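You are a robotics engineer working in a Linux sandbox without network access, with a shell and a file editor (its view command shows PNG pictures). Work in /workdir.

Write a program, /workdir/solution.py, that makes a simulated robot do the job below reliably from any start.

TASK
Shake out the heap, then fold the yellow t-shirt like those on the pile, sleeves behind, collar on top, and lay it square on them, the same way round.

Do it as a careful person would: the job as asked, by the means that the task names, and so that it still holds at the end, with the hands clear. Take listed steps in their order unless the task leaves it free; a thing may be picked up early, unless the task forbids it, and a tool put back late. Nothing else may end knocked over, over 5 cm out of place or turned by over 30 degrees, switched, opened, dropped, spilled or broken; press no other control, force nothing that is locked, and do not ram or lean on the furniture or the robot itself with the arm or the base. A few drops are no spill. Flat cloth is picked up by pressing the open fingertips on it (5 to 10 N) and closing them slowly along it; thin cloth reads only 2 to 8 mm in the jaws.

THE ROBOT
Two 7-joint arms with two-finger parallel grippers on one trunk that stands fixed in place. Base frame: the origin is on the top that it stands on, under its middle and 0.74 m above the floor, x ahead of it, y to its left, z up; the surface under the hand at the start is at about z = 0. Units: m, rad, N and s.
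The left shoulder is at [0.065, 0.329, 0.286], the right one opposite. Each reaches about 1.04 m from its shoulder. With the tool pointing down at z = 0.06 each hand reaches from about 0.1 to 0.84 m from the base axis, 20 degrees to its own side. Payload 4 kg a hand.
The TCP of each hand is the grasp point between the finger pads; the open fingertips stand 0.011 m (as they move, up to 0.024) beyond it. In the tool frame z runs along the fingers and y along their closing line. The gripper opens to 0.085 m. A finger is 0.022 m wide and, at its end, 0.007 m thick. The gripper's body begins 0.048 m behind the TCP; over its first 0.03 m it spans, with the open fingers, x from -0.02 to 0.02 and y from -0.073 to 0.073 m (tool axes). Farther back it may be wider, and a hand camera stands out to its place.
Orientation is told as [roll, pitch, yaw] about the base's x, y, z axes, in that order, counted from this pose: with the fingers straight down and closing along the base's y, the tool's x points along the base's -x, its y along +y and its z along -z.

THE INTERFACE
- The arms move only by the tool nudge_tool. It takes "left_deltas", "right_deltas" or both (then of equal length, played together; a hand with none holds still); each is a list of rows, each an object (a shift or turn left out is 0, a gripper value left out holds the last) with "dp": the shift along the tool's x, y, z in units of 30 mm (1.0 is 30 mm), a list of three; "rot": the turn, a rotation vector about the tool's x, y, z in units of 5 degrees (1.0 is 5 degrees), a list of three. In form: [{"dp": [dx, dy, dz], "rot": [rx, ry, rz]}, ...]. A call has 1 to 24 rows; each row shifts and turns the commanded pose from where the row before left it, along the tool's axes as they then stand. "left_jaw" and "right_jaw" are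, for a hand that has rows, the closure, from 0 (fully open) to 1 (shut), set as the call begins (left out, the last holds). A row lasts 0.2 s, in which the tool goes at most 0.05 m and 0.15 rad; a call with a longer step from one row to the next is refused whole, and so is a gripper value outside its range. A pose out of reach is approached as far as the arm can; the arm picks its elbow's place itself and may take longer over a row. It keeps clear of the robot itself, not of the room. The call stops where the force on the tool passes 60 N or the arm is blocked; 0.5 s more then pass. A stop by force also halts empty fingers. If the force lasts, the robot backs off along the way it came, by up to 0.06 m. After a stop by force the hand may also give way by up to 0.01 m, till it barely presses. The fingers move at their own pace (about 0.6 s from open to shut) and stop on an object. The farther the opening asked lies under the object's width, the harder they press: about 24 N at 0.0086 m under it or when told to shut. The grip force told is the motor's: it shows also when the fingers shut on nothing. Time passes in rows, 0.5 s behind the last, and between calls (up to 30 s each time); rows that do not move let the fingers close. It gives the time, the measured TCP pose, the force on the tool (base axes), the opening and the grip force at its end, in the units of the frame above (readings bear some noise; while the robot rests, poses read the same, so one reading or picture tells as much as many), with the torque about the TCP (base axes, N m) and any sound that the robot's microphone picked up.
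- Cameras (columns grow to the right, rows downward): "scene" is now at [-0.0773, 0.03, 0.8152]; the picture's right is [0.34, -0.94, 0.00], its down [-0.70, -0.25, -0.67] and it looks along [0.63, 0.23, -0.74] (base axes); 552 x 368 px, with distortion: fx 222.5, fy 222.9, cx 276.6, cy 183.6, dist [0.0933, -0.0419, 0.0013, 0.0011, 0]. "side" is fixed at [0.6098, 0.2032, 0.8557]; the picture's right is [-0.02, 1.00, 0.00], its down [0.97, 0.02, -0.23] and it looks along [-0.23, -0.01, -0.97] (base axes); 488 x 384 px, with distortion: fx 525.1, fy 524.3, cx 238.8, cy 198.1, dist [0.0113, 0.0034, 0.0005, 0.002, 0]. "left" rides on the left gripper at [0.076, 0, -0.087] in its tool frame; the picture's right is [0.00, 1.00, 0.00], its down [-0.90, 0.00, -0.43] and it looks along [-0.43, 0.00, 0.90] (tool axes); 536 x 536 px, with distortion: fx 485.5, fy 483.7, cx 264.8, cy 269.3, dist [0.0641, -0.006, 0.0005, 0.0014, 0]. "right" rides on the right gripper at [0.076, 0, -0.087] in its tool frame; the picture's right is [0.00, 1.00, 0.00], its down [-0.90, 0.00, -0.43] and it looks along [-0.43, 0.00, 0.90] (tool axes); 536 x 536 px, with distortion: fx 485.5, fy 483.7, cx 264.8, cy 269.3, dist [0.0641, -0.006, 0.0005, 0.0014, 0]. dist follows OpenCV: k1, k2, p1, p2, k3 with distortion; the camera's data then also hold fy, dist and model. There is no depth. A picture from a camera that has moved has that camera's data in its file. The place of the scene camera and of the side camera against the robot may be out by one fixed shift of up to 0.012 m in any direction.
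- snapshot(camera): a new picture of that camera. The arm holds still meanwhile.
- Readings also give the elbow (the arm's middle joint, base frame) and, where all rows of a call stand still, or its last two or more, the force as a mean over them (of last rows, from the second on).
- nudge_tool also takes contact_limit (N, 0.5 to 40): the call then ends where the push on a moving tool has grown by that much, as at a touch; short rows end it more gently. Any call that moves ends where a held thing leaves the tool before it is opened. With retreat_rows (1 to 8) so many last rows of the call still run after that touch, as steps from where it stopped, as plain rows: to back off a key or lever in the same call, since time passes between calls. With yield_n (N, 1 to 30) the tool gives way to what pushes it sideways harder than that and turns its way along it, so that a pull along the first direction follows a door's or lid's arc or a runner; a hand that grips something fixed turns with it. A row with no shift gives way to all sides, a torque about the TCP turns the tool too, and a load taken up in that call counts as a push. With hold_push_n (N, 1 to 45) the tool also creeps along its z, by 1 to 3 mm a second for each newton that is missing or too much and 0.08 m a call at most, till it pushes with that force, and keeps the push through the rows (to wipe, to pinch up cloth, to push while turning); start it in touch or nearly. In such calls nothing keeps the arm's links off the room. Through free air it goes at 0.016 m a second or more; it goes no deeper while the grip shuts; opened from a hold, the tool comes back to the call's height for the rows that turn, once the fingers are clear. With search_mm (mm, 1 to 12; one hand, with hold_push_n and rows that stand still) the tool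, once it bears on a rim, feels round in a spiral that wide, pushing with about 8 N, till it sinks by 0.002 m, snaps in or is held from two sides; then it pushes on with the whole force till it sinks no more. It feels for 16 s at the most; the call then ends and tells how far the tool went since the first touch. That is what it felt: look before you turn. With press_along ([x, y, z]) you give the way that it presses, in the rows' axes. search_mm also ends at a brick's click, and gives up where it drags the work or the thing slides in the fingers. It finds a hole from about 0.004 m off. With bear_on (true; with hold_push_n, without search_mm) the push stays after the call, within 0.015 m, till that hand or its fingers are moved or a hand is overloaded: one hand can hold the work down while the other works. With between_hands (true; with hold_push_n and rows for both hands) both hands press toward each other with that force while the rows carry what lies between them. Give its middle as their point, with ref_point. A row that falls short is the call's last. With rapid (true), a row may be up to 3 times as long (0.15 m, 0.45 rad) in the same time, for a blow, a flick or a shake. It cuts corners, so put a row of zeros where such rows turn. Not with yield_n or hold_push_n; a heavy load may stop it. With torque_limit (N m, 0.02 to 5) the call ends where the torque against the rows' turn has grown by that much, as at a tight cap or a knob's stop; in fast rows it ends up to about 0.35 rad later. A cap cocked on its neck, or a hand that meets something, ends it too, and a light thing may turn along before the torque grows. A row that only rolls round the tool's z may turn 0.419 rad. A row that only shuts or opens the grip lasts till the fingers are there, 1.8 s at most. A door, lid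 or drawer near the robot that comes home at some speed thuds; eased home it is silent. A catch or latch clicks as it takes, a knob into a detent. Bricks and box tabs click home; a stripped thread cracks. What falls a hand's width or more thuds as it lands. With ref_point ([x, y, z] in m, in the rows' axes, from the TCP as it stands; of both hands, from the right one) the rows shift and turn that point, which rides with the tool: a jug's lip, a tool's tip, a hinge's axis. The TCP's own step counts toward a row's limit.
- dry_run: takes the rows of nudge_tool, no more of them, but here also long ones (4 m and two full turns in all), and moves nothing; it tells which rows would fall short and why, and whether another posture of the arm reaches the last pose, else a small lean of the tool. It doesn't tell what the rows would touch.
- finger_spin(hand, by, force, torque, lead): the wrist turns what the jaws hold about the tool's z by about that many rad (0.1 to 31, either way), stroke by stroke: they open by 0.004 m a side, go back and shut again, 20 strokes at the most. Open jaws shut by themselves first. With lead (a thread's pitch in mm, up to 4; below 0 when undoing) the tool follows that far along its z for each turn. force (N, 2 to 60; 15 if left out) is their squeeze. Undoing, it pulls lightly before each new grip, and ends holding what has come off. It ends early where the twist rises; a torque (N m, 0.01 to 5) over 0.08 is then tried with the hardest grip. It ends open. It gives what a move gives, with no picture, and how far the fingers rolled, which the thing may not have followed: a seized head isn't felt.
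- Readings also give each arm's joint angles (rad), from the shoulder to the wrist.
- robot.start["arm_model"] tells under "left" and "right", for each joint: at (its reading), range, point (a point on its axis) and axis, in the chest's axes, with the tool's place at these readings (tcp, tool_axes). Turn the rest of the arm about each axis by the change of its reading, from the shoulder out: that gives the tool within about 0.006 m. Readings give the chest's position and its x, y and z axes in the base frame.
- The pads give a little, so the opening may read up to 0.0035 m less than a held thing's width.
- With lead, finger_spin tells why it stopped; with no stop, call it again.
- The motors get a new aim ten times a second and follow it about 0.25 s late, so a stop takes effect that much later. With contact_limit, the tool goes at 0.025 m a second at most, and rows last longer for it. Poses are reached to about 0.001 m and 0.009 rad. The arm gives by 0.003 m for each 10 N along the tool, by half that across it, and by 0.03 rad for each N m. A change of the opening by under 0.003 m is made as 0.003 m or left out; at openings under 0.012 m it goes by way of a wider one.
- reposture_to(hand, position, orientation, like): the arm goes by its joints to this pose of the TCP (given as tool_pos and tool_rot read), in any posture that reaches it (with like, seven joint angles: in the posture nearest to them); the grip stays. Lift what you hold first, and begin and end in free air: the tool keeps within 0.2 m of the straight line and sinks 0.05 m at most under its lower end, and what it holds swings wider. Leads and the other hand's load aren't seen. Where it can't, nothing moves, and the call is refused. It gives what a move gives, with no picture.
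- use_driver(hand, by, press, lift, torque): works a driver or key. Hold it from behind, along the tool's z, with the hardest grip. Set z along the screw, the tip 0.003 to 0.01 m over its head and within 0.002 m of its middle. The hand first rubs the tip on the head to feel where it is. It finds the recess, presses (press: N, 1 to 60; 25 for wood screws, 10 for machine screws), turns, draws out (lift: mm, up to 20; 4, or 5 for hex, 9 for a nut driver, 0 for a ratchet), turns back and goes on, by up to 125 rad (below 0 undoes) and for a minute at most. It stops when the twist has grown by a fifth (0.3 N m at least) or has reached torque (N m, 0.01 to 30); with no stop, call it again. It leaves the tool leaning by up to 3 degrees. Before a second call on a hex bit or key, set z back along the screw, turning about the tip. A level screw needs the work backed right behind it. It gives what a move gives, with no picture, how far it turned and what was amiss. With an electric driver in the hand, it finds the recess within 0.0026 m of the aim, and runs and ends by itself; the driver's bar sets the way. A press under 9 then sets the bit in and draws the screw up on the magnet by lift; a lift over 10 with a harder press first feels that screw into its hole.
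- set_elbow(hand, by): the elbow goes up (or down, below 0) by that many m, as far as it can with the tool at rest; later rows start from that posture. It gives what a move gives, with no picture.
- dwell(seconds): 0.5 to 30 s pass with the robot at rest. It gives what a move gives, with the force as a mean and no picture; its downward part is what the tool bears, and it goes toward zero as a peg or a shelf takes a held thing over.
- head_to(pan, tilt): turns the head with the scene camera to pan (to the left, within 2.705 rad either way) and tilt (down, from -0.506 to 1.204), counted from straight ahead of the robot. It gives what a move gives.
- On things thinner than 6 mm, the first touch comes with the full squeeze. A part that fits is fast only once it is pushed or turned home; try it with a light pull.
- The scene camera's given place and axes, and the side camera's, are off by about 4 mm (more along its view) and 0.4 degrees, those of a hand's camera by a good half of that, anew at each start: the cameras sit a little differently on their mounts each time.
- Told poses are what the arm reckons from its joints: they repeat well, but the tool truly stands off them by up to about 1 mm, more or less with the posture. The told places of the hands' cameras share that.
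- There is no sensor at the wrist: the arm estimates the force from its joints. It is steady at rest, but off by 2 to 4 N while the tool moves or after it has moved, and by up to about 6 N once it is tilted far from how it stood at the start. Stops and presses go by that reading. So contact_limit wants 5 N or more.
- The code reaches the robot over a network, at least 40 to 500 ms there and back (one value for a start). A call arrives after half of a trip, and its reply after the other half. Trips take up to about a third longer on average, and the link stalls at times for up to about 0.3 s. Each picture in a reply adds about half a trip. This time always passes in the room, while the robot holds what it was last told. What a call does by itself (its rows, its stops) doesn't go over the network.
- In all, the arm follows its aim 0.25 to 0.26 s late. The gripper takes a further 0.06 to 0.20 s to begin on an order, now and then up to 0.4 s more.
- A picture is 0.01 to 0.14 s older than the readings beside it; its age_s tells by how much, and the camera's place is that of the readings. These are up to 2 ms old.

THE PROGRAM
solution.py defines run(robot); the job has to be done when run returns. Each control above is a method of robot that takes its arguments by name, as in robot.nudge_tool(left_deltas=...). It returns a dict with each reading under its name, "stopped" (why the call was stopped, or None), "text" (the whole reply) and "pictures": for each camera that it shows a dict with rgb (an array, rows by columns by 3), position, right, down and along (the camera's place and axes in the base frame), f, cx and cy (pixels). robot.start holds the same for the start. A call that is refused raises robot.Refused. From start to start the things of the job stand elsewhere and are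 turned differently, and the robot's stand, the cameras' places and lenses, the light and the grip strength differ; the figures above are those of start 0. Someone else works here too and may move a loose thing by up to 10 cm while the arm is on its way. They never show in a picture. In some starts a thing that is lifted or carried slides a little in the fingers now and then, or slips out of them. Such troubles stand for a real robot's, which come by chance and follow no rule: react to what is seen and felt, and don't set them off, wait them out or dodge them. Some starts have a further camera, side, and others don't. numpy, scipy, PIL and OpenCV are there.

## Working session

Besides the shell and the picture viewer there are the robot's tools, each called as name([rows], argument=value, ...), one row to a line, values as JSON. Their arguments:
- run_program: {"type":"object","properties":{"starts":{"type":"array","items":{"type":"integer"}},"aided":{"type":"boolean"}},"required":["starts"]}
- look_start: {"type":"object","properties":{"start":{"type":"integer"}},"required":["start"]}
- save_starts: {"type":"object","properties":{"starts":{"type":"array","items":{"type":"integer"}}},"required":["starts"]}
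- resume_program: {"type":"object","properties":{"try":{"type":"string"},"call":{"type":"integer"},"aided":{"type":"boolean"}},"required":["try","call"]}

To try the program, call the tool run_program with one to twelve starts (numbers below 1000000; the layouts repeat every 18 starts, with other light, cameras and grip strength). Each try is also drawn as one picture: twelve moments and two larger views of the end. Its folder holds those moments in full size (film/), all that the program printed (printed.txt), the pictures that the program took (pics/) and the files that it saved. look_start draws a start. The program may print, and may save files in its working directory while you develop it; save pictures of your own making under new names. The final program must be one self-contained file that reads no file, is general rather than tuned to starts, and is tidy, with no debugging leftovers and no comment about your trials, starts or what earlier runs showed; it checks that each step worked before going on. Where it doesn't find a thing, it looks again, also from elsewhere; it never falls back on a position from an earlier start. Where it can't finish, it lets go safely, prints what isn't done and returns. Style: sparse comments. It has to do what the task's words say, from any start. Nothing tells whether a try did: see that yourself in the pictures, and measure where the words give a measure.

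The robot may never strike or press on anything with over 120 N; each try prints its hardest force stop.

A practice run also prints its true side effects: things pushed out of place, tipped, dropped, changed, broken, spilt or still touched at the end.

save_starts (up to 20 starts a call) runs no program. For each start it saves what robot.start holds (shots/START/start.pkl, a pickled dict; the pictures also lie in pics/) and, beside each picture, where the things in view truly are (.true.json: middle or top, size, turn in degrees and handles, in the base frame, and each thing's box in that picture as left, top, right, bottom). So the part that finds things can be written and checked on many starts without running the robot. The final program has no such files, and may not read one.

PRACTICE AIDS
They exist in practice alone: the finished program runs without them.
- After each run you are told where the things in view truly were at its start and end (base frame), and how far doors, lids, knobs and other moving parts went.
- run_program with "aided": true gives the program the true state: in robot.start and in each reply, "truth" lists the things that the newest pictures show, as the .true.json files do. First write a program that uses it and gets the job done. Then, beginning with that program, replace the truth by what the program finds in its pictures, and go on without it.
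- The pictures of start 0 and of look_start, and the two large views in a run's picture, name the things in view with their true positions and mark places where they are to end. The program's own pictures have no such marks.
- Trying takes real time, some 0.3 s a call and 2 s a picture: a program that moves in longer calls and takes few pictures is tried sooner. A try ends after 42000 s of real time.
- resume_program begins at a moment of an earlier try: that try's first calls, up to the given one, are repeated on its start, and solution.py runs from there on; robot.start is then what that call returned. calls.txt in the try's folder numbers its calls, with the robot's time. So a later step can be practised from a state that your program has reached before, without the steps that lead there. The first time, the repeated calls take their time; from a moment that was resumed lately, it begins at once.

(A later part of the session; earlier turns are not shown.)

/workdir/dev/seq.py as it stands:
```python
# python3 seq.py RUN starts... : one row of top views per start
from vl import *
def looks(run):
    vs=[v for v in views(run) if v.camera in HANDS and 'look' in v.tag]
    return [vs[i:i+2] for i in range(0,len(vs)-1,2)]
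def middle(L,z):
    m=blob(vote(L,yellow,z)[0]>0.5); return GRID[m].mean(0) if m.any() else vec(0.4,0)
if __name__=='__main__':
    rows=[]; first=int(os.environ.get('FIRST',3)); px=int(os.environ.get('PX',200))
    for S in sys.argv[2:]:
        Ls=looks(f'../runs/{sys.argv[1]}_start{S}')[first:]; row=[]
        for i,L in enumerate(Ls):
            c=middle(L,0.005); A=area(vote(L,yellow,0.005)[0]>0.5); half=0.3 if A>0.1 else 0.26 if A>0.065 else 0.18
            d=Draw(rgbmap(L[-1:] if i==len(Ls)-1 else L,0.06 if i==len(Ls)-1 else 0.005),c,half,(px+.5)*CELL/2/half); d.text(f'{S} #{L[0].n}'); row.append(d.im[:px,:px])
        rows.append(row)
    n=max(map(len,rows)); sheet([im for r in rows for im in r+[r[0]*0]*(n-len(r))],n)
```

```bash
cd /workdir/dev; cat src/5_job.py
```

```text
UPRIGHT = (0.0, 0.0)
PATIENCE = 750                    # s after which nothing is begun anew
ALL_LAYERS = 0.0057               # the least opening with the whole packet in the jaws
ALOFT = 0.49                      # height of the fingertips with the shirt hanging clear of all things
STRETCH = 0.004                   # how far each hand draws a held edge outward, to keep it straight


class Hands:
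    """Looking, pinching and carrying."""

    def __init__(self, robot):
        self.robot, self.arms = robot, Arms(robot)
        self.room = self.cloth = self.pile = self.line = self.collar = None
        self.yaws = {}

    def view(self, camera):
        reply = self.robot.snapshot(camera=camera)
        return View(camera, reply['pictures'][camera], self.arms.last)

    def look(self, left, right=None, height=0.58, aside=0.1):
        targets = {'left': left, 'right': left if right is None else right}
        poses = choose({h: look_options(h, targets[h], height, aside) for h in HANDS}, 0.06)[0]
        self.arms.travel(poses, {h: FULL for h in HANDS})
        self.arms.unwind(0.5)
        self.arms.settle({})
        return [self.view(h) for h in HANDS]

    def survey(self):
        """Looks over the table, from more places while the shirt or the pile is missing."""
        views = []
        for x, left, right in ((0.35, 0.42, -0.15), (0.55, 0.15, -0.45), (0.22, 0.55, 0.0)):
            views += self.look(vec(x, left), vec(x, right)) + [self.view('scene')]
            try:
                self.room = self.room or Room(views)
                self.cloth = Cloth(views, grown(self.room.top, 0.03))
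                self.room.update(views, self.cloth)
                if self.pile is None or not (self.cloth.mask & self.pile.mask).any():
                    self.pile = Pile(views, 0.05)
                return
            except Trouble as trouble:
                missing = trouble
        raise missing

    def see_pile(self):
        for _ in range(3):
            near = self.pile.middle
            try:
                self.pile = Pile(self.look(near, height=0.5, aside=0.2))
            except Trouble:
                self.survey()
                continue
            if norm(self.pile.middle - near) < 0.04:
                return
        raise Trouble('the pile is not in sight')

    def see_cloth(self, near=None, z=0.003):
        near = self.cloth.middle if near is None else near
        for _ in range(3):
            views = self.look(near)
            try:
                self.cloth = Cloth(views, grown(self.room.top, 0.03), z)
            except Trouble:
                self.survey()
            else:
                self.room.update(views, self.cloth)
                if self.cloth.whole:
                    return
            near = self.cloth.middle

    def misfit(self, camera, mask, colour, z, margin, within):
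        """The area on which a new picture shows bare table where a thing was, or its colour beside it."""
        *hsv, seen = self.view(camera).on(z)
        rim = grown(mask, margin) & grown(~mask, margin)
        return area(seen & within & ~rim & np.where(mask, green(*hsv), colour(*hsv)))

    def level(self, point):
        """The height of what the cloth rests on."""
        return self.pile.top if sample(grown(self.pile.mask, 0.01), point) else 0.0

    def pinch(self, grips, gap=0.028, later=None, hover=0.08, scoop=0.08):
        """Takes the cloth at its edge; a grip is the point on the edge, the way inward and the slack in that way."""
        arms, options = self.arms, {}
        crowded, off_pile = grown(self.room.things, 0.012), grown(~self.pile.mask, 0.008)
        level = {h: self.level(edge + inward * gap) for h, (edge, inward, _) in grips.items()}
        for h, (edge, inward, slack) in grips.items():
            edges = edge + inward * np.arange(0, 0.031 if level[h] else 0.016, 0.005)[:, None]
            bad = sample(off_pile, edges + inward * gap) if level[h] else sample(crowded, edges - inward * 0.007)
            q, cost = pinch_options(h, edges[-1 if bad.all() else bad.argmin()] + inward * (gap - 0.003), inward, slack,
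                                    later[h] if later else (), 0.0 if level[h] else scoop, gap)
            options[h] = self.room.weigh(h, (shifted(q, level[h] * 1.1), cost))
        low = {h: q for h, q in choose(or_parked(options), ROOM, lift=hover)[0].items() if h in grips}
        above = {h: shifted(low[h], hover) if h in low else parked(h) for h in HANDS}
        arms.travel(above, {h: gap for h in low})
        if arms.wound_up(1.3):
            arms.move([{h: shifted(above[h], 0.1) for h in low}])
            arms.unwind(1.3)
            arms.move([above])
        arms.raise_elbows()
        for h in low:
            near = (norm(GRID - grips[h][0], axis=-1) < 0.07) & (self.cloth.mask | ~self.room.things)
            if self.misfit(h, self.cloth.mask, yellow, level[h] + 0.006, 0.012, near) > 0.0018:
                raise Missed('the shirt has been moved')
        arms.move([{h: shifted(low[h], dz) for h in low} for dz in (0.014, 0.002)], [0.04, 0.006])
        arms.call([{h: shifted(arms.aim[h], 0, k * slide(low[h][3], grips[h][1], gap)) for h in low}
                   for k in [0] * (8 if any(level.values()) else 3) + [0.5, 1]], hold_push_n=7)
        arms.call([{h: shifted(arms.aim[h], 0.0001 * k) for h in low} for k in (1, 2, 3, 4)], {h: 0.0 for h in low})
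        self.yaws, self.collar = {h: low[h][3] for h in low}, None
        if not self.holding():
            self.let_go(np.zeros(2), gap)
            raise Missed('a pinch came up empty')
        if len(low) == 2:
            self.line = unit(self.tip('left') - self.tip('right'))

    def holding(self, least=0.0006):
        return all(least < self.arms.opening(h) < 0.025 for h in self.yaws)

    def tip(self, h):
        return fingertips(self.arms.aim[h])[:2]

    def held(self):
        """The middle between the hands, and their span."""
        return (self.tip('left') + self.tip('right')) / 2, norm(self.tip('left') - self.tip('right'))

    def poses(self, targets, before=None):
        """Poses of the holding hands; a target is a point for the fingertips, the turn since the pinch and a lean."""
        before = before or self.arms.aim
        return choose({h: self.room.weigh(h, carry_options(h, point, self.yaws[h] + turn, lean, before[h]))
                       for h, (point, turn, lean) in targets.items()}, ROOM, before=before)[0]

    def route(self, stops):
        """Stages for both hands on one edge; a stop is its middle, the line to the left hand, span, height and lean."""
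        stages, before = [], None
        for middle, line, span, z, lean in stops:
            before = self.poses({h: (vec(*(middle + SIDE[h] * line * span / 2), z), swing(self.line, line), lean)
                                 for h in HANDS}, before)
            stages.append(before)
        return stages

    def turning(self, start, end, line, span, z):
        """Stops that carry the hanging shirt from start to end and turn it to the line."""
        now = self.tip('left') - self.tip('right')
        turn = swing(now, line)
        steps = max(abs(turn) / 0.5, norm(end - start) / 0.2)
        return [(start + (end - start) * k, heading(bearing(now) + turn * k), span, z, UPRIGHT)
                for k in np.linspace(0, 1, 2 + int(steps))]

    def fold_over(self, ends, way, lean, sweep):
        """Takes the held edge over in an arc, along the way, to each hand's end; after an early slip it goes back."""
        starts, pinched = {h: vec(*self.tip(h), 0) for h in ends}, {h: self.arms.aim[h] for h in ends}

        def target(h, k):
            ahead, rise = (1 - math.cos(k * math.pi)) / 2, 0.42 * math.sin(k * math.pi)
            point = starts[h] + (ends[h] - starts[h]) * vec(ahead, ahead, k) + UP * rise * norm(ends[h] - starts[h])
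            # The fold mirrors the cloth in the jaws, so a hand that pinched askew turns as far the other way.
            turn = -wrap(2 * (self.yaws[h] - bearing(perp(way)))) * ahead
            return point, turn, pinched[h][4:] @ heading(self.yaws[h]) * heading(self.yaws[h] + turn) - way * lean * k * k

        stages = []
        for k in np.arange(1, 7) / 6:
            stages.append(self.poses({h: target(h, k) for h in ends}, stages[-1] if stages else None))
        try:
            self.arms.move(stages, 0.035, holding=True)
        except Slipped:
            if all(norm(self.tip(h) - starts[h][:2]) < 3 * norm(self.tip(h) - ends[h][:2]) for h in ends):
                self.arms.move([{h: shifted(q, 0.006) for h, q in pinched.items()}], 0.035)
                self.let_go(-way)
                raise Missed('the shirt slipped out of a hand') from None
            self.arms.move(stages[-1:], 0.035)
        self.let_go(way, sweep=sweep)

    def let_go(self, away, gap=0.03, sweep=(0.018, 0.013)):
        """Opens, and draws the fingers away and up by the sweep, so that the held edge falls flat."""
        aims = {h: self.arms.aim[h] for h in self.yaws}
        dips = {h: 0.002 + gap / 2 * abs(axes(q)[2, 1]) for h, q in aims.items()}
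        stages = [{h: shifted(q, dips[h] * k + dz, away * d) for h, q in aims.items()}
                  for k, d, dz in ((0.4, 0, 0), (0.8, 0, 0), (1, 0.002, 0), (1, sweep[0] / 2, sweep[1] / 2), (1, *sweep))]
        stages.append(self.poses({h: (fingertips(q) + vec(*away * 0.01, 0.055), q[3] - self.yaws[h], q[4:])
                                  for h, q in stages[-1].items()}, stages[-1]))
        self.yaws = {}
        with contextlib.suppress(OutOfReach):
            self.arms.move(stages, jaws={h: gap for h in aims})

    def put_down(self):
        """Lowers whatever the hands hold to where it last lay, and lets go."""
        if not self.yaws:
            return
        tips = np.array([fingertips(self.arms.aim[h]) for h in self.yaws])
        places = tips[:, :2] - tips[:, :2].mean(0) + self.cloth.middle
        for z in (tips[:, 2].max(), self.level(self.cloth.middle) + 0.04):
            with contextlib.suppress(Trouble):
                self.arms.move([self.poses({h: (vec(*place, z), 0, UPRIGHT) for h, place in zip(self.yaws, places)})], 0.035)
        with contextlib.suppress(Trouble):
            self.let_go(np.zeros(2), 0.05)


class Job(Hands):
    """The steps of the job."""

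    def __init__(self, robot):
        super().__init__(robot)
        self.frame = self.packet = self.sides = None
        self.hem_half, self.hem_length = FOLD, LENGTH / 2

    def lay(self, grips, gap, hover, lay, frame, line):
        """Lifts the shirt by two points, shakes it, and draws it down into the frame, with the left hand along the line."""
        arms, span, hang = self.arms, lay.span, lay.hang
        end, way = frame.at(lay.held), frame.way * np.sign(LENGTH / 2 - lay.held)
        start = end - way * (hang + 0.035)
        turn = swing(grips['left'][0] - grips['right'][0], line)
        self.pinch(grips, gap, later={h: [(p + SIDE[h] * line * span / 2, turn) for p in (start, end)] for h in HANDS},
                   hover=hover)
        middle, narrow = self.held()
        centre, aloft = self.cloth.middle, (start + end) / 2
        stops = [((2 * middle + centre) / 3, self.line, min(narrow, span), self.level(middle) + 0.13, UPRIGHT)]
        if narrow < span - 0.02:
            arms.move(self.route(stops + [(centre, self.line, narrow, ALOFT, UPRIGHT)]))
            apart = arms.rows(self.route([(centre, self.line, span, ALOFT, UPRIGHT)]), 0.03, 0.1)
            stops = []
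            if not arms.call(apart, contact_limit=9):
                span = max(narrow, self.held()[1] - 0.03)
        arms.move(self.route(stops + self.turning(centre, aloft, line, span, ALOFT)))
        arms.raise_elbows()
        shakes = [(aloft + way * d, line, span, ALOFT, UPRIGHT) for d in (0.05, -0.05, 0.05, -0.05, 0.05, 0)]
        arms.move(self.route(shakes), 0.149, rapid=True)
        down = [(start, line, span, hang + 0.02, UPRIGHT), (start + way * 0.05, line, span, hang - 0.04, UPRIGHT),
                (end - way * 0.04, line, span, 0.03, -0.3 * way), (end, line, span, 0.005, -0.5 * way)]
        arms.move(self.route(down), [0.045, 0.045, 0.045, 0.02])
        self.let_go(way, sweep=(0.032, 0.002))
        self.frame = frame
        self.see_cloth(frame.at(hang / 2))

    def lay_out(self, grips, gap, lay):
        """Lays the shirt so that its hem can be taken next."""
        frame = self.room.place(lay, self.room.place(FROM_HEM))
        self.lay(grips, gap, 0.13, lay, frame, frame.across)

    def shake_out(self, again):
        """Lifts the shirt by two far tips; done again, one of them is the tip that hung lowest."""
        points = self.cloth.outline
        taken = sample(grown(self.room.things, 0.008), points + 0.02 * unit(self.cloth.middle - points))
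        left, right = (5 * over(norm(points - SHOULDER[h][:2], axis=1) - 0.82) + taken for h in HANDS)
        score = gaps(points, points) - left[:, None] - right - (points[:, None, 1] < points[:, 1])
        if again:
            low = points @ self.frame.way
            score += 2 * np.maximum(low[:, None], low)
        a, b = points[list(np.unravel_index(score.argmax(), score.shape))]
        self.lay_out({'left': (a, unit(b - a), 0.5), 'right': (b, unit(a - b), 0.5)}, 0.035, FROM_TIPS)

    def lay_from_collar(self):
        """Lifts the shirt by its collar, so that folds fall open and the seams come back to the sides."""
        collar, self.collar = self.collar, None
        edges = [self.cloth.edge(collar.at(0.1, k * 0.056), collar.way, 0.15) for k in (1, -1)]
        if any(edge is None for edge in edges):
            raise Missed('the shirt has been moved')
        edges = min((edges, edges[::-1]), key=lambda e: self.room.pinch_cost(dict(zip(HANDS, e)), collar.way, 0.5))
        self.lay_out({h: (edge, -collar.way, 0.5) for h, edge in zip(HANDS, edges)}, 0.022, FROM_COLLAR)

    def lay_from_hem(self, hem, flip):
        """Lifts the shirt by its hem's corners and lays it flat, the other side up if asked; tells whether it could."""
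        edges = {}
        for side in (1, -1):
            corner = self.cloth.tip(hem.at(0, side * HALF), hem.way + side * hem.across, 0.05) - side * hem.across * 0.016
            edge = self.cloth.edge(corner - hem.way * 0.03, hem.way, 0.05)
            edges[side] = corner if edge is None else edge
        direct = -1 if flip else 1
        cost, side = min((8 * (k != direct) + self.room.pinch_cost({h: edges[k * SIDE[h]] for h in HANDS}, hem.way, 0.5), k)
                         for k in (1, -1))
        if cost > 30 or sample(grown(self.room.things, 0.008), np.array([*edges.values()]) - 0.02 * hem.way).any():
            return False
        frame = self.room.place(FROM_HEM, mirrored=side != direct)
        self.lay({h: (edges[side * SIDE[h]], -hem.way, 0.5) for h in HANDS}, 0.03, 0.08, FROM_HEM, frame, frame.across * side * direct)
        return True

    def spread(self):
        """Shakes the shirt out and gets it to lie flat on its front."""
        self.frame, done = None, []
        self.see_cloth(z=self.level(self.cloth.middle) + 0.003)
        for left in range(9, -1, -1):
            hem, score = find_hem(self.cloth, self.frame)
            opened_out = self.cloth.area > 0.11
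            found = score > 0.75 and (opened_out or done[-1:] != ['hem'])
            if found:
                self.frame = hem.fitted(self.cloth)
                face_up = self.cloth.motif > 0.0012 and self.frame.local(self.cloth.outline)[0].max() > 0.39
                if lies_flat(self.cloth, self.frame) and not face_up and self.frame.way[0] > -0.1:
                    return
                if done[-2:] == ['hem', 'hem']:
                    self.collar = self.frame.other_end()
            if not left or self.arms.last['time'] > PATIENCE:
                break
            try:
                if self.collar:
                    self.lay_from_collar()
                    done.append('collar')
                elif found and self.lay_from_hem(hem, face_up):
                    done.append('hem')
                else:
                    self.shake_out(done[-1:] == ['tips'])
                    done.append('tips')
            except Missed:
                self.see_cloth(z=self.level(self.cloth.middle) + 0.003)
        raise Trouble('the shirt would not lie flat')

    def refit(self):
        self.see_cloth(self.frame.at(LENGTH / 2))
        self.frame = self.frame.fitted(self.cloth, self.sides.values())
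        self.collar = self.frame.other_end()

    def attempt(self, step, look_again):
        """Does a step, which is told how often it has missed, with a fresh look after each miss."""
        for misses in range(4):
            try:
                return step(misses)
            except Missed:
                look_again()
        raise Trouble('the shirt could not be pinched')

    def fold_in(self, side, s):
        """Takes a side's edge at s with one hand and folds it onto the back."""
        frame, inward = self.frame, -side * self.frame.across
        edge = frame.at(s, side * frame.side(self.cloth, side, s)[0])
        hand = self.room.best_hand(edge + 0.01 * inward, inward)[1]
        self.pinch({hand: (edge, inward, 0.3)})
        s, t = frame.local(self.tip(hand))
        s, line, z = (min(s, 0.024), FOLD - 0.007, 0.011) if s < 0.08 else (s, FOLD + 0.007, 0.018)
        end = vec(*frame.at(s, t - side * 2 * max(side * t - line, 0.018)), z)
        self.fold_over({hand: end}, inward, 0.2, (0.024, 0.009))

    def fold_sleeve(self, side):
        frame = self.frame
        tip = self.cloth.tip(frame.at(0.36, side * SLEEVE), side * frame.across - 0.6 * frame.way, 0.08)
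        self.fold_in(side, np.clip(frame.local(tip)[0] - 0.022, 0.31, 0.37))

    def tuck_in(self, side):
        """Folds in what sticks out farthest on a side, as a rule the hem's corner; tells whether there was anything."""
        frame = self.frame
        s = np.arange(0.015, 0.39, 0.005)
        reach = np.convolve(frame.side(self.cloth, side, s), np.ones(3) / 3, 'same')
        if reach.max() < FOLD + 0.022:
            return False
        s = s[reach.argmax()]
        if s < 0.08:
            corner = self.cloth.tip(frame.at(s, side * reach.max()), frame.way + side * frame.across, 0.08)
            s = frame.local(corner)[0] + 0.021
        self.fold_in(side, s)
        return True

    def fold_side(self, side):
        """Folds a side onto the back, first its sleeve and then the rest."""
        self.sides[side] = np.empty((0, 2))
        self.attempt(lambda _: self.fold_sleeve(side), self.refit)
        self.refit()
        for _ in range(3):
            if not self.attempt(lambda _: self.tuck_in(side), self.refit):
                break
            self.refit()
        if not lies_folded(self.cloth, self.frame, side):
            raise Trouble('a side did not fold straight')
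        s = FOLDED_SIDE[:, 0]
        self.sides[side] = np.c_[s, self.frame.side(self.cloth, side, s)]

    def fold_across(self):
        """Folds the collar end over onto the hem, holding the shoulders together with their flaps."""
        frame = self.frame = self.frame.fitted(self.cloth, (FOLDED_SIDE, FOLDED_SIDE))
        if not all(lies_folded(self.cloth, frame, k) for k in (1, -1)):
            raise Trouble('the sides did not fold straight')
        self.hem_half = min(frame.side(self.cloth, k, vec(0.02, 0.035)).mean() for k in (1, -1))
        t = np.array([k * np.clip(frame.side(self.cloth, k, 0.385)[0] - 0.018, 0.06, 0.08) for k in (1, -1)])
        edges = frame.at(frame.ends(self.cloth, t)[1], t)
        later = {h: [(frame.at(0.0, SIDE[h] * GRIP), 0.0)] for h in HANDS}
        self.pinch({h: (edge, frame.way, 0.3) for h, edge in zip(HANDS, edges)}, 0.043, later, scoop=0.11)
        ends = {}
        for h in HANDS:
            s, t = frame.local(self.tip(h))
            ends[h] = vec(*frame.at(LENGTH - 0.031 - s, t + SIDE[h] * STRETCH), 0.015)
        self.fold_over(ends, frame.way, 0.1, (0.04, 0.004))

    def fold(self):
        self.sides = {1: OPEN_SIDE, -1: OPEN_SIDE}
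        self.fold_side(1)
        self.fold_side(-1)
        self.attempt(lambda _: self.fold_across(), self.refit)

    def see_packet(self, near, way, slack):
        self.see_cloth(near, self.level(near) + 0.015)
        self.packet = Packet(self.cloth, way)
        self.collar = Frame(self.packet.middle + self.packet.way * self.packet.length / 2, self.packet.way)
        if not self.packet.like(self.pile, slack):
            raise Trouble('the folded shirt is not like those on the pile')

    def lay_packet(self, fold, way, hang, level):
        """Sets the hanging packet's fold down near its place and draws the collar end down along the way."""
        line, span, foot = perp(way), self.held()[1], fold + way * 0.016
        stops = self.turning(self.held()[0], foot, line, span, max(level, self.pile.top) + hang + 0.035)
        self.arms.move(self.route(stops), 0.035, holding=True)
        self.arms.raise_elbows()
        around = norm(GRID - self.pile.middle, axis=-1) < 0.3
        if level and any(self.misfit(h, self.pile.mask, blue, level, 0.025, around) > 0.0007 for h in (*HANDS, 'scene')):
            return False
        stops = [(foot + way * k * hang * math.cos(a), line, span, level + z + k * hang * math.sin(a), -0.6 * math.cos(a) * way)
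                 for a, k, z in ((1.54, 1, 0), (1.1, 0.93, 0.008), (0.7, 0.9, 0.008), (0.35, 0.91, 0.008))]
        stops.append((fold + way * (hang + 0.009), line, span + 2 * STRETCH, level + 0.013, -0.6 * way))
        self.arms.move(self.route(stops), 0.03)
        self.let_go(way, 0.04)
        return True

    def carry_packet(self, misses):
        """Takes the packet by all its layers at the collar end and lays it on the pile."""
        arms, pile, packet, frame = self.arms, self.pile, self.packet, self.packet.frame
        grip = np.clip(self.hem_half - 0.018 - 0.006 * misses, 0.056, GRIP)
        edges = frame.ends(self.cloth, vec(grip, -grip), -0.16)[0]
        inner = max(packet.length / 2 - self.hem_length, edges.max()) + 0.036
        gap = np.clip(inner - edges.min() + 0.003, 0.048, 0.07)
        turn = swing(frame.across, perp(pile.way))
        later = {h: [(pile.middle + pile.way * d + SIDE[h] * perp(pile.way) * grip, turn) for d in (-0.1, 0.1)] for h in HANDS}
        self.pinch({h: (frame.at(edges.min(), SIDE[h] * grip), -frame.way, 0.3) for h in HANDS}, gap, later, scoop=0.15)
        if misses < 2 and not self.holding(ALL_LAYERS):
            self.let_go(frame.way, 0.04)
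            raise Missed('a hand has not got all the layers')
        middle, span = self.held()
        s, t = frame.local(middle)
        hang, fold = packet.length / 2 - s, frame.at(packet.length / 2, t)
        arms.move(self.route([(fold + frame.way * 0.92 * hang * math.cos(a), self.line, span, 0.92 * hang * math.sin(a), UPRIGHT)
                              for a in (0.35, 0.7, 1.1)]), 0.035, holding=True)
        place = Frame(pile.middle, pile.way).at(max(packet.length, pile.length) / 2 - 0.002, t)
        if not self.lay_packet(place, pile.way, hang, pile.top):
            self.lay_packet(fold, -perp(self.line), hang, 0.0)
            raise Missed('the pile has been moved')

    def pat(self):
        """Presses the shirt on the pile flat."""
        arms, pile = self.arms, self.pile
        for s in (-0.06, 0.01):
            points = {h: vec(*Frame(pile.middle, pile.way).at(s, SIDE[h] * 0.056), pile.top + 0.015) for h in HANDS}
            low = choose({h: carry_options(h, points[h], arms.aim[h][3]) for h in HANDS}, ROOM, lift=0.055, before=arms.aim)[0]
            above = {h: shifted(low[h], 0.055) for h in HANDS}
            arms.move([above, low], [0.045, 0.02], {h: 0.05 for h in HANDS})
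            arms.call([dict(arms.aim)] * 4, hold_push_n=5)
            arms.move([above], 0.03)

    def stack(self):
        """Lays the packet on the pile and checks how it lies."""
        def look():
            self.see_pile()
            self.see_packet(self.frame.at(0.1), self.frame.way, 0.034)

        look()
        self.hem_length = self.frame.local(self.packet.middle)[0] + self.packet.length / 2
        self.attempt(self.carry_packet, look)
        with contextlib.suppress(OutOfReach):
            self.pat()
        self.see_packet(self.pile.middle, self.pile.way, 0.034)
        if np.abs(self.packet.beyond(self.pile)).max() > 0.03:
            raise Trouble('the folded shirt is not square on the pile')
```

```bash
cd /workdir/dev; cat src/6_run.py src/8_log.py mk.sh x4.py ed.py all.sh
```

```text
def run(robot):
    job = Job(robot)
    for tries_left in range(3, -1, -1):
        try:
            job.survey()
            job.spread()
            job.fold()
            job.stack()
            break
        except (Trouble, robot.Refused) as trouble:
            job.put_down()
            if not tries_left or job.arms.last['time'] > PATIENCE:
                print(f'The yellow t-shirt is not folded and laid on the pile: {trouble}.')
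                break
    with contextlib.suppress(Trouble, robot.Refused):
        job.arms.travel({h: parked(h) for h in HANDS})


# ---- dev only
import os, time
class Logged:
    def __init__(s, robot):
        s.r = robot; s.start = robot.start; s.Refused = robot.Refused; s.f = open('log.txt', 'w'); s.t0 = time.time(); s.n = 0; s.t = 0
    def note(s, *a):
        print('#', *a, file=s.f, flush=True)
    def __getattr__(s, name):
        def call(**kw):
            import traceback
            who = '/'.join(f.name for f in traceback.extract_stack()[:-1] if f.name not in ('run', 'call', 'move', '<module>', '<listcomp>', '<dictcomp>') and 'solution' in f.filename)
            s.n += 1
            try: l = getattr(s.r, name)(**kw)
            except s.Refused as e:
                print(s.n, name, 'REFUSED', e, file=s.f, flush=True); raise
            s.t = l.get('time', s.t)
            if name == 'snapshot':
                for t in l.get('truth') or []:
                    if 'yellow' in t['name']:
                        s.truth = t
                        if getattr(s, 'told', None) != t.get('own_corners'): print('   truth', t.get('centre'), t.get('own_corners'), t.get('neck'), t.get('lies_open'), t.get('top_z'), 'C', t.get('corners'), file=s.f, flush=True)
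                        s.told = t.get('own_corners')
                print(f"{s.n} snap {kw['camera']}", file=s.f, flush=True)
                return l
            known = ('time', 'left_', 'right_', 'chest', 'head pan', 'left joints allow', 'right joints allow', 'stops so far')
            extra = [x for x in l['text'].split('\n') if not x.startswith(known)]
            print(f"{s.n} [{s.t:.1f}|{time.time()-s.t0:.0f}] {name[:5]} {who} {len(kw.get('left_deltas') or kw.get('right_deltas') or [])}", *extra, file=s.f)
            for h in HANDS:
                if h + '_tool_pos' not in l: continue
                R = Rotation.from_euler('xyz', l[h + '_tool_rot']).as_matrix() @ DOWN
                q = to_pose(h, vec(*l[h + '_tool_pos']), R, l[h + '_joint angles'][6])
                print(f"      {h[0]} {l[h+'_tool_pos']} {np.degrees(q[3:]).round().astype(int).tolist()} F{l[h+'_force']} w{l[h+'_grip_width']} q{np.round(l[h+'_joint angles'],2).tolist()}", file=s.f, flush=True)
            return l
        return call
START = int(os.getcwd().split('start')[-1].split('_')[0]) if 'start' in os.getcwd() else 0
cat /workdir/dev/src/[1-8]*.py /workdir/dev/$1 > /workdir/solution.py


def fr(f): return '%s %.1f'%(f.hem.round(3),math.degrees(bearing(f.way)))
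Job0,run0=Job,run
class Dev(Job0):
    def note(s,*a): s.robot.note(*a)
    def lay(s,grips,gap,hover,lay,frame,line):
        s.note('lay span %.2f to'%lay.span,fr(frame)); Job0.lay(s,grips,gap,hover,lay,frame,line)
    def see_cloth(s,*a,**k):
        Job0.see_cloth(s,*a,**k); C=s.cloth
        if not s.__dict__.get('flat'):
            hem,score=find_hem(C,s.frame); s.note('cloth area %.3f motif %.0f whole %s hem %.2f'%(C.area,C.motif*1e4,C.whole,score),*((fr(hem.fitted(C)),lies_flat(C,hem.fitted(C))) if hem else ()))
    def spread(s):
        s.flat=False; Job0.spread(s); s.flat=True
    def refit(s):
        Job0.refit(s); f=s.frame; S=np.arange(0.02,0.41,0.04)
        s.note('frame',fr(f),'sides',*[(f.side(s.cloth,k,S)*1000).round().astype(int) for k in (1,-1)],'ends',*(f.ends(s.cloth,np.linspace(-.066,.066,3))*1000).round().astype(int))
    def see_pile(s):
        Job0.see_pile(s); P=s.pile; s.note('pile',P.middle.round(4),'%.1f top %.3f size %.3f %.3f'%(math.degrees(bearing(P.way)),P.top,P.length,P.width))
    def see_packet(s,*a):
        try: Job0.see_packet(s,*a)
        finally:
            P=s.packet
            if P: s.note('packet',P.middle.round(4),'%.1f size %.3f %.3f fill %.2f motif %.0f'%(math.degrees(bearing(P.way)),P.length,P.width,P.fill,s.cloth.motif*1e4),'beyond',(P.beyond(s.pile)*1000).round().astype(int).tolist() if norm(P.middle-s.pile.middle)<0.1 else '')
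    def pinch(s,*a,**k):
        try: Job0.pinch(s,*a,**k)
        except Missed as e: s.note('missed',e); raise
    def misfit(s,*a):
        r=Job0.misfit(s,*a)
        if r>0.0003: s.note('misfit',a[0],'%.0f'%(r*1e4))
        return r
    def attempt(s,step,again):
        def logged(n):
            try: return step(n)
            except Missed as e: s.note('attempt missed',e); raise
        return Job0.attempt(s,logged,again)
    def put_down(s):
        import sys; s.note('TROUBLE',repr(sys.exc_info()[1])); s.view('scene'); Job0.put_down(s)
        if s.__dict__.get('again'): raise StopIteration
        s.again=True
    def fold(s):
        if s.__dict__.get('again'): s.note('FLAT AGAIN'); raise StopIteration
        Job0.fold(s)
    def stack(s):
        Job0.stack(s); s.note('DONE')
        if REDO: raise Trouble('forced')
    def fold_in(s,side,at):
        s.note('fold_in',side,'%.3f'%at); Job0.fold_in(s,side,at)
Job=Dev; REDO=False; PATIENCE=300
def run(robot):
    try: run0(Logged(robot))
    except StopIteration: pass
def sub(fn, pairs):
    s=open(fn).read()
    for a,b in pairs:
        assert s.count(a)==1,(fn,a,s.count(a))
        s=s.replace(a,b)
    open(fn,'w').write(s)
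def cut(fn,a,b,new):
    s=open(fn).read(); i=s.index(a); j=s.index(b,i) if b else len(s); open(fn,'w').write(s[:i]+new+s[j:])
export OMP_NUM_THREADS=1 OPENBLAS_NUM_THREADS=1; python3 t1.py 0 1 2 3 4 5 6 7 8 > /tmp/a.txt 2>&1 & python3 t1.py 9 10 11 12 13 14 15 16 17 > /tmp/b.txt 2>&1; wait; cat /tmp/a.txt /tmp/b.txt
```

```bash
cd /workdir/dev; cat t9.py; python3 t9.py 014 306 307 308 309 310 312 313 314 315 320 322 323; cat rot.py; python3 rot.py 014; cat p5.py
```

```text
# packet on the table in the strip's frame: ends at several t, with a picture
from seq import *
ims=[]
for S in sys.argv[2:]:
    run=f'../runs/{sys.argv[1]}_start{S}'; Ls=looks(run); log=open(run+'/log.txt').read()
    i=log.index('# packet'); n=int(re.findall(r'^(\d+) snap',log[:i],re.M)[-1]); L=[L for L in Ls if L[0].n<=n][-1]
    F=re.findall(r'# frame \[(.*?)\] (\S+)',log[:i])[-1]; f=Frame(vec(*map(float,F[0].split())),heading(math.radians(float(F[1]))))
    j=log.index('fold_across/pinch'); m=int(re.findall(r'^(\d+) snap',log[:j],re.M)[-1]); K=[L for L in Ls if L[0].n<=m][-1]
    every=np.ones(GRID.shape[:2],bool); strip=Cloth(K,every); f=f.fitted(strip,(FOLDED_SIDE,FOLDED_SIDE)); C=Cloth(L,every,0.015); t=vec(.07,0,-.07)
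    lo,hi=f.ends(C,t); l0,h0=f.ends(strip,t); gap=re.search(r'carry_packet/pinch/pinch/travel.*\n.* w(\S+)',log)[1]
    print(S,'strip hem',(l0*1e3).round(),'top',(h0*1e3).round(),'| packet end',(lo*1e3).round(),'fold',(hi*1e3).round(),'gap',gap)
    for V,s0,z in ((K,0.0,0.004),(L[:1],0.0,0.012),(L[1:],0,0.012)):
        a,b=np.meshgrid(np.linspace(0.125,-0.125,250),np.linspace(-0.05,0.1,150)); P=f.at(b+s0,a); v=V[-1]
        px=project(v.picture,np.dstack([P,0*a+z]))[0].astype(np.float32); im=cv2.remap(np.ascontiguousarray(v.picture['rgb'][...,::-1]),px,None,cv2.INTER_CUBIC)
        cv2.line(im,(0,50),(15,50),(0,0,255),1); cv2.line(im,(235,50),(250,50),(0,0,255),1); cv2.putText(im,S,(3,13),0,0.45,(255,255,255),1); ims.append(im)
sheet(ims,6)
306 strip hem [-4.  0.  1.] top [421. 425. 427.] | packet end [ -8. -12. -17.] fold [189. 196. 196.] gap 0.0559
307 strip hem [-3. -2. -2.] top [423. 424. 432.] | packet end [-27. -26. -20.] fold [189. 190. 183.] gap 0.0667
308 strip hem [-7. -3. -3.] top [426. 426. 428.] | packet end [-12. -12. -10.] fold [194. 200. 201.] gap 0.05
309 strip hem [ 5. 16. -2.] top [414. 419. 422.] | packet end [  0.  -3. -12.] fold [198. 199. 191.] gap 0.0484
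310 strip hem [-2. -1.  3.] top [422. 421. 423.] | packet end [-16. -15. -25.] fold [190. 193. 183.] gap 0.0634
312 strip hem [ 1. -1. -3.] top [422. 424. 426.] | packet end [-24. -26. -26.] fold [190. 190. 182.] gap 0.0627
313 strip hem [ 0. 13. -1.] top [420. 421. 423.] | packet end [-23. -34. -23.] fold [185. 184. 178.] gap 0.0704
314 strip hem [-3. 15.  9.] top [418. 418. 420.] | packet end [-14. -27. -30.] fold [188. 185. 178.] gap 0.0644
315 strip hem [-3. -2.  2.] top [422. 423. 424.] | packet end [-14. -18. -17.] fold [191. 194. 191.] gap 0.0572
320 strip hem [ 0. -1.  0.] top [423. 426. 427.] | packet end [-32. -42. -46.] fold [179. 184. 179.] gap 0.07
322 strip hem [2. 1. 1.] top [420. 421. 425.] | packet end [  4. -11.  -7.] fold [198. 197. 190.] gap 0.0487
323 strip hem [-5. -2.  1.] top [425. 423. 428.] | packet end [ -5. -17. -23.] fold [191. 192. 189.] gap 0.062
from vl import *
for R in sys.argv[1:]:
  for run in sorted(glob.glob(f'../runs/{R}_start*')):
    log=open(run+'/log.txt').read(); m=re.search(r'# packet \[(.*?)\] (\S+) size.*beyond \[',log)
    if not m: continue
    head=log[:m.start()]; P=re.findall(r'# pile \[(.*?)\] (\S+)',head)[-1]; K=re.findall(r'# packet \[(.*?)\] (\S+)',head)[-1]; F=re.findall(r'# frame \[(.*?)\] (\S+)',head)[-1]
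    def hands(pat):
        g=re.findall(pat+r'.*\n\s+l (\[.*?\]) (\[.*?\]).* w(\S+) .*\n\s+r (\[.*?\]) (\[.*?\]).* w(\S+) ',head)[-1]
        return [fingertips(np.r_[json.loads(g[i]),np.radians(json.loads(g[i+1]))]) for i in (0,3)],float(g[2])*1e3,float(g[5])*1e3
    (a,b),wl,wr=hands('carry_packet/pinch/pinch 4'); (c,d),wl2,wr2=hands(r'nudge \S*lay_packet \d+')
    ang=lambda v:math.degrees(bearing(v[:2]))-90
    pw=float(P[1]); u=heading(math.radians(pw)); lat=(vec(*map(float,m[1].split()))-vec(*map(float,P[0].split())))@perp(u)
    print(run[-3:],'final %+5.1f lat %+3.0f | turn %4.0f packet-strip %+5.1f grips-packet %+5.1f laid %+5.1f span %3.0f w %.1f>%.1f %.1f>%.1f'%(float(m[2])-pw,lat*1e3,pw-float(K[1]),float(K[1])-float(F[1]),ang(a-b)-float(K[1]),ang(c-d)-pw,norm(a-b)*1e3,wl,wl2,wr,wr2))
306 final  +0.6 lat  +1 | turn   42 packet-strip  +2.1 grips-packet  -0.5 laid  +0.1 span 139 w 7.6>6.7 7.2>6.5
307 final  +6.6 lat  -5 | turn  -24 packet-strip  +7.7 grips-packet  -7.1 laid  -0.9 span 125 w 8.4>8.1 5.9>5.3
308 final  -0.8 lat  +1 | turn  -54 packet-strip  -0.1 grips-packet  -1.0 laid  -0.3 span 141 w 8.9>7.6 8.1>7.3
309 final  +3.7 lat  -8 | turn   33 packet-strip  +3.0 grips-packet  -1.5 laid  +0.0 span 132 w 7.6>6.0 9.7>8.4
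310 final  +3.4 lat  -6 | turn   56 packet-strip  +1.4 grips-packet  -0.6 laid  +0.5 span 139 w 8.0>6.1 9.3>8.3
312 final  +4.0 lat  -9 | turn   28 packet-strip  +2.7 grips-packet  +0.0 laid  +0.0 span 140 w 8.0>6.4 9.3>8.0
313 final  +1.7 lat  -2 | turn   29 packet-strip  +3.5 grips-packet  +0.1 laid  -0.8 span 135 w 8.8>6.8 8.8>7.1
314 final  +4.0 lat  -3 | turn   77 packet-strip  +3.8 grips-packet  -5.0 laid  -0.3 span 146 w 9.9>8.1 9.9>9.6
315 final  -0.6 lat  -3 | turn   13 packet-strip  -1.6 grips-packet  -0.2 laid  -1.2 span 141 w 7.3>5.9 6.5>5.7
320 final  +2.9 lat +12 | turn   19 packet-strip  +1.9 grips-packet  -1.0 laid  -0.2 span 143 w 8.8>5.2 7.6>7.2
322 final  +0.5 lat  -0 | turn    1 packet-strip  +2.2 grips-packet  +0.8 laid  -0.5 span 140 w 7.9>6.5 6.7>6.5
323 final  -2.3 lat  +2 | turn   43 packet-strip  +3.7 grips-packet  +0.2 laid  +1.0 span 145 w 7.9>7.7 9.2>7.9
# placement study on real surveys: attitudes of the pinches at the planned place
from seq import *
import pickle,time
RUNS={0:'012_start252',1:'012_start253',2:'012_start254',3:'012_start255',4:'012_start256',5:'009_start221',6:'012_start258',7:'012_start259',8:'012_start260',9:'012_start261',10:'012_start262',11:'012_start263',12:'009_start228',13:'011_start247',14:'012_start266',15:'011_start249',16:'011_start250',17:'011_start251'}
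def load(L):
    fn=f'/tmp/room{L}.pkl'
    if not os.path.exists(fn):
        vs=views('../runs/'+RUNS[L])[:3]; room=Room(vs); cloth=Cloth(vs,grown(room.top,0.03)); room.update(vs,cloth)
        pickle.dump((room.top,room.things,rgbmap(vs),Pile(vs,0.05).mask),open(fn,'wb'))
    room=Room.__new__(Room); room.top,room.things,rgb,room.pile=pickle.load(open(fn,'rb')); return room,rgb
def att(q,inward):
    c=perp(heading(q[3])); off=wrap(2*(bearing(c)-bearing(inward)))/2
    return '%3.0f/%3.0f'%(math.degrees(off),math.degrees(q[4:]@heading(q[3])))
if __name__=='__main__':
    ims=[]
    for L in map(int,sys.argv[1:]):
        room,rgb=load(L); t0=time.time(); f=room.place(FROM_HEM); out=["%.0fs"%(time.time()-t0)]
        for p in FROM_HEM.sides:
            c,h=room.best_hand(f.at(*p),f.across); q=choose(or_parked({h:room.weigh(h,pinch_options(h,f.at(*p),f.across,0.3))}),ROOM,lift=0.08)[0]
            out.append('%s %3.1f '%(h[0],c)+att(q[h],f.across))
        for s in (0.41,0.03):
            q,c=choose({h:room.weigh(h,pinch_options(h,f.at(s,SIDE[h]*GRIP),f.way,0.3)) for h in HANDS},ROOM,lift=0.08)
            out.append('%3.1f '%c+' '.join(att(q[h],f.way)+' r%.1f'%roll_joint(h,q[h]) for h in HANDS))
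        g=room.place(FROM_TIPS,f)
        far=norm(f.at(0.02,0.135)-SHOULDER['right'][:2])
        print('L%2d'%L,f.hem.round(2),'%4.0f'%math.degrees(bearing(f.way)),'free %2.0f over %3.0f |'%(1e3*sample(cv2.distanceTransform((room.top&~room.things).astype(np.uint8),cv2.DIST_L2,5)*CELL,f.at(vec(-0.02,-0.02),vec(GRIP,-GRIP))).min(),area(polygon(f.at(*FROM_HEM.outline.T))&room.things)*1e4),' | '.join(out),flush=True)
        d=Draw(np.uint8(rgb*np.where(room.top&~room.things,1,0.6)[...,None]),(0.4,0.2),0.5,0.57); [d.line(f.at(vec(-0.03,0.03),vec(k,k)*GRIP),(0,255,255)) for k in (1,-1)]; d.line(f.at(*FROM_HEM.outline.T),(0,0,255)); d.line(g.at(*FROM_TIPS.outline.T),(255,0,0)); d.text('L%d'%L); ims.append(d.im)
    sheet(ims,5)
```

```bash
cd /workdir/runs; ls; ls 014_start306 014_start306/film; cat 014_start306/printed.txt; for s in 306 307 308 309 310 312 313 314 315 320 322 323; do echo $s; grep "^# packet\|^# pile" 014_start$s/log.txt; done
```

```text
002_start0
003_start0
004_start10
004_start15
004_start6
005_start15
005_start33
005_start51
006_start105
006_start123
006_start141
006_start15
006_start159
006_start177
006_start195
006_start213
006_start33
006_start51
006_start69
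006_start87
007_start18
007_start19
007_start20
007_start21
007_start22
007_start23
007_start25
007_start27
007_start29
007_start30
007_start32
007_start35
008_start100
008_start101
008_start119
008_start28
008_start43
008_start46
008_start47
008_start61
008_start64
008_start65
008_start82
008_start83
009_start216
009_start217
009_start218
009_start219
009_start220
009_start221
009_start222
009_start224
009_start225
009_start228
009_start230
009_start232
010_start216
010_start217
010_start218
011_start235
011_start236
011_start238
011_start241
011_start242
011_start243
011_start244
011_start245
011_start247
011_start249
011_start250
011_start251
012_start252
012_start253
012_start254
012_start255
012_start256
012_start258
012_start259
012_start260
012_start261
012_start262
012_start263
012_start266
013_start270
013_start273
013_start274
013_start278
013_start282
013_start283
013_start284
013_start286
013_start287
013_start288
013_start300
013_start302
014_start306
014_start307
014_start308
014_start309
014_start310
014_start312
014_start313
014_start314
014_start315
014_start320
014_start322
014_start323
014_start306:
calls.txt
film
film.png
log.txt
pics
printed.txt
solution.py

014_start306/film:
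00_0s.png
01_14s.png
02_34s.png
03_55s.png
04_81s.png
05_98s.png
06_127s.png
07_150s.png
08_180s.png
09_215s.png
10_247s.png
11_276s.png
306
# pile [ 0.3499 -0.0287] 26.6 top 0.051 size 0.217 0.187
# packet [0.5547 0.2263] -15.4 size 0.224 0.191 fill 0.92 motif 32 beyond 
# packet [ 0.3481 -0.028 ] 27.2 size 0.222 0.197 fill 0.94 motif 34 beyond [[0, 7], [2, 2], [3, 5], [5, 5]]
307
# pile [0.1947 0.1358] -24.4 top 0.057 size 0.217 0.182
# packet [0.5272 0.4567] -6.9 size 0.226 0.191 fill 0.93 motif 38 beyond 
# pile [0.1954 0.1367] -25.0 top 0.057 size 0.217 0.181
# packet [0.5123 0.467 ] -1.5 size 0.225 0.189 fill 0.88 motif 36 beyond 
# packet [0.1934 0.1322] -18.4 size 0.211 0.190 fill 0.88 motif 31 beyond [[-15, 11], [7, -3], [-15, 21], [7, -13]]
308
# pile [ 0.2966 -0.0181] -113.3 top 0.052 size 0.223 0.184
# packet [0.6305 0.0552] -58.9 size 0.224 0.201 fill 0.91 motif 34 beyond 
# packet [ 0.2981 -0.0169] -114.1 size 0.219 0.200 fill 0.91 motif 35 beyond [[-2, 8], [-5, 9], [1, 6], [-2, 11]]
309
# pile [ 0.254 -0.144] 0.0 top 0.056 size 0.216 0.180
# packet [0.4887 0.0907] -33.2 size 0.216 0.188 fill 0.92 motif 40 beyond 
# packet [ 0.2651 -0.1517] 3.7 size 0.208 0.192 fill 0.88 motif 31 beyond [[1, 5], [13, 7], [-22, 20], [-9, -9]]
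310
# pile [ 0.3329 -0.1813] 26.1 top 0.058 size 0.215 0.183
# packet [0.561  0.0842] -30.0 size 0.223 0.204 fill 0.89 motif 37 beyond 
# packet [ 0.3399 -0.185 ] 29.5 size 0.214 0.202 fill 0.92 motif 30 beyond [[-2, 9], [10, 9], [-12, 22], [1, -3]]
312
# pile [ 0.333  -0.2197] 13.5 top 0.060 size 0.214 0.186
# packet [0.5792 0.0211] -14.8 size 0.226 0.192 fill 0.92 motif 36 beyond 
# packet [ 0.3366 -0.2276] 17.5 size 0.218 0.194 fill 0.92 motif 35 beyond [[-4, 3], [10, 5], [-7, 20], [6, -12]]
313
# pile [ 0.2718 -0.2168] 10.6 top 0.056 size 0.216 0.186
# packet [0.5386 0.0098] -18.4 size 0.228 0.189 fill 0.90 motif 34 beyond 
# packet [ 0.2714 -0.2187] 12.3 size 0.222 0.191 fill 0.90 motif 33 beyond [[-1, 4], [5, 1], [1, 8], [7, -2]]
314
# pile [ 0.3504 -0.2666] 14.0 top 0.050 size 0.224 0.190
# packet [ 0.3948 -0.0207] -62.9 size 0.223 0.194 fill 0.90 motif 32 beyond 
# packet [ 0.3424 -0.2719] 18.0 size 0.204 0.195 fill 0.88 motif 36 beyond [[-26, 6], [-12, -2], [-8, 13], [6, -8]]
315
# pile [ 0.2821 -0.1816] -17.0 top 0.056 size 0.217 0.182
# packet [0.5111 0.0076] -29.8 size 0.225 0.197 fill 0.92 motif 32 beyond 
# packet [ 0.2853 -0.1859] -17.6 size 0.218 0.198 fill 0.94 motif 33 beyond [[6, 4], [4, 12], [-3, 10], [-5, 6]]
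320
# pile [ 0.2274 -0.0238] 1.4 top 0.063 size 0.219 0.181
# packet [0.5314 0.2089] -18.0 size 0.237 0.196 fill 0.90 motif 38 beyond 
# packet [ 0.2255 -0.0116] 4.3 size 0.212 0.232 fill 0.73 motif 33 beyond [[-11, 43], [0, 8], [-8, 18], [3, 32]]
322
# pile [ 0.3616 -0.2352] -18.4 top 0.057 size 0.216 0.183
# packet [0.5436 0.0037] -19.3 size 0.222 0.197 fill 0.88 motif 34 beyond 
# packet [ 0.3642 -0.2364] -17.9 size 0.214 0.196 fill 0.93 motif 35 beyond [[1, 7], [2, 6], [-5, 8], [-3, 5]]
323
# pile [ 0.3625 -0.3083] -21.9 top 0.052 size 0.217 0.186
# packet [ 0.3766 -0.0149] -65.3 size 0.222 0.196 fill 0.92 motif 34 beyond 
# packet [ 0.3633 -0.3065] -24.2 size 0.222 0.198 fill 0.91 motif 35 beyond [[6, 3], [-1, 8], [6, 0], [-2, 12]]
```

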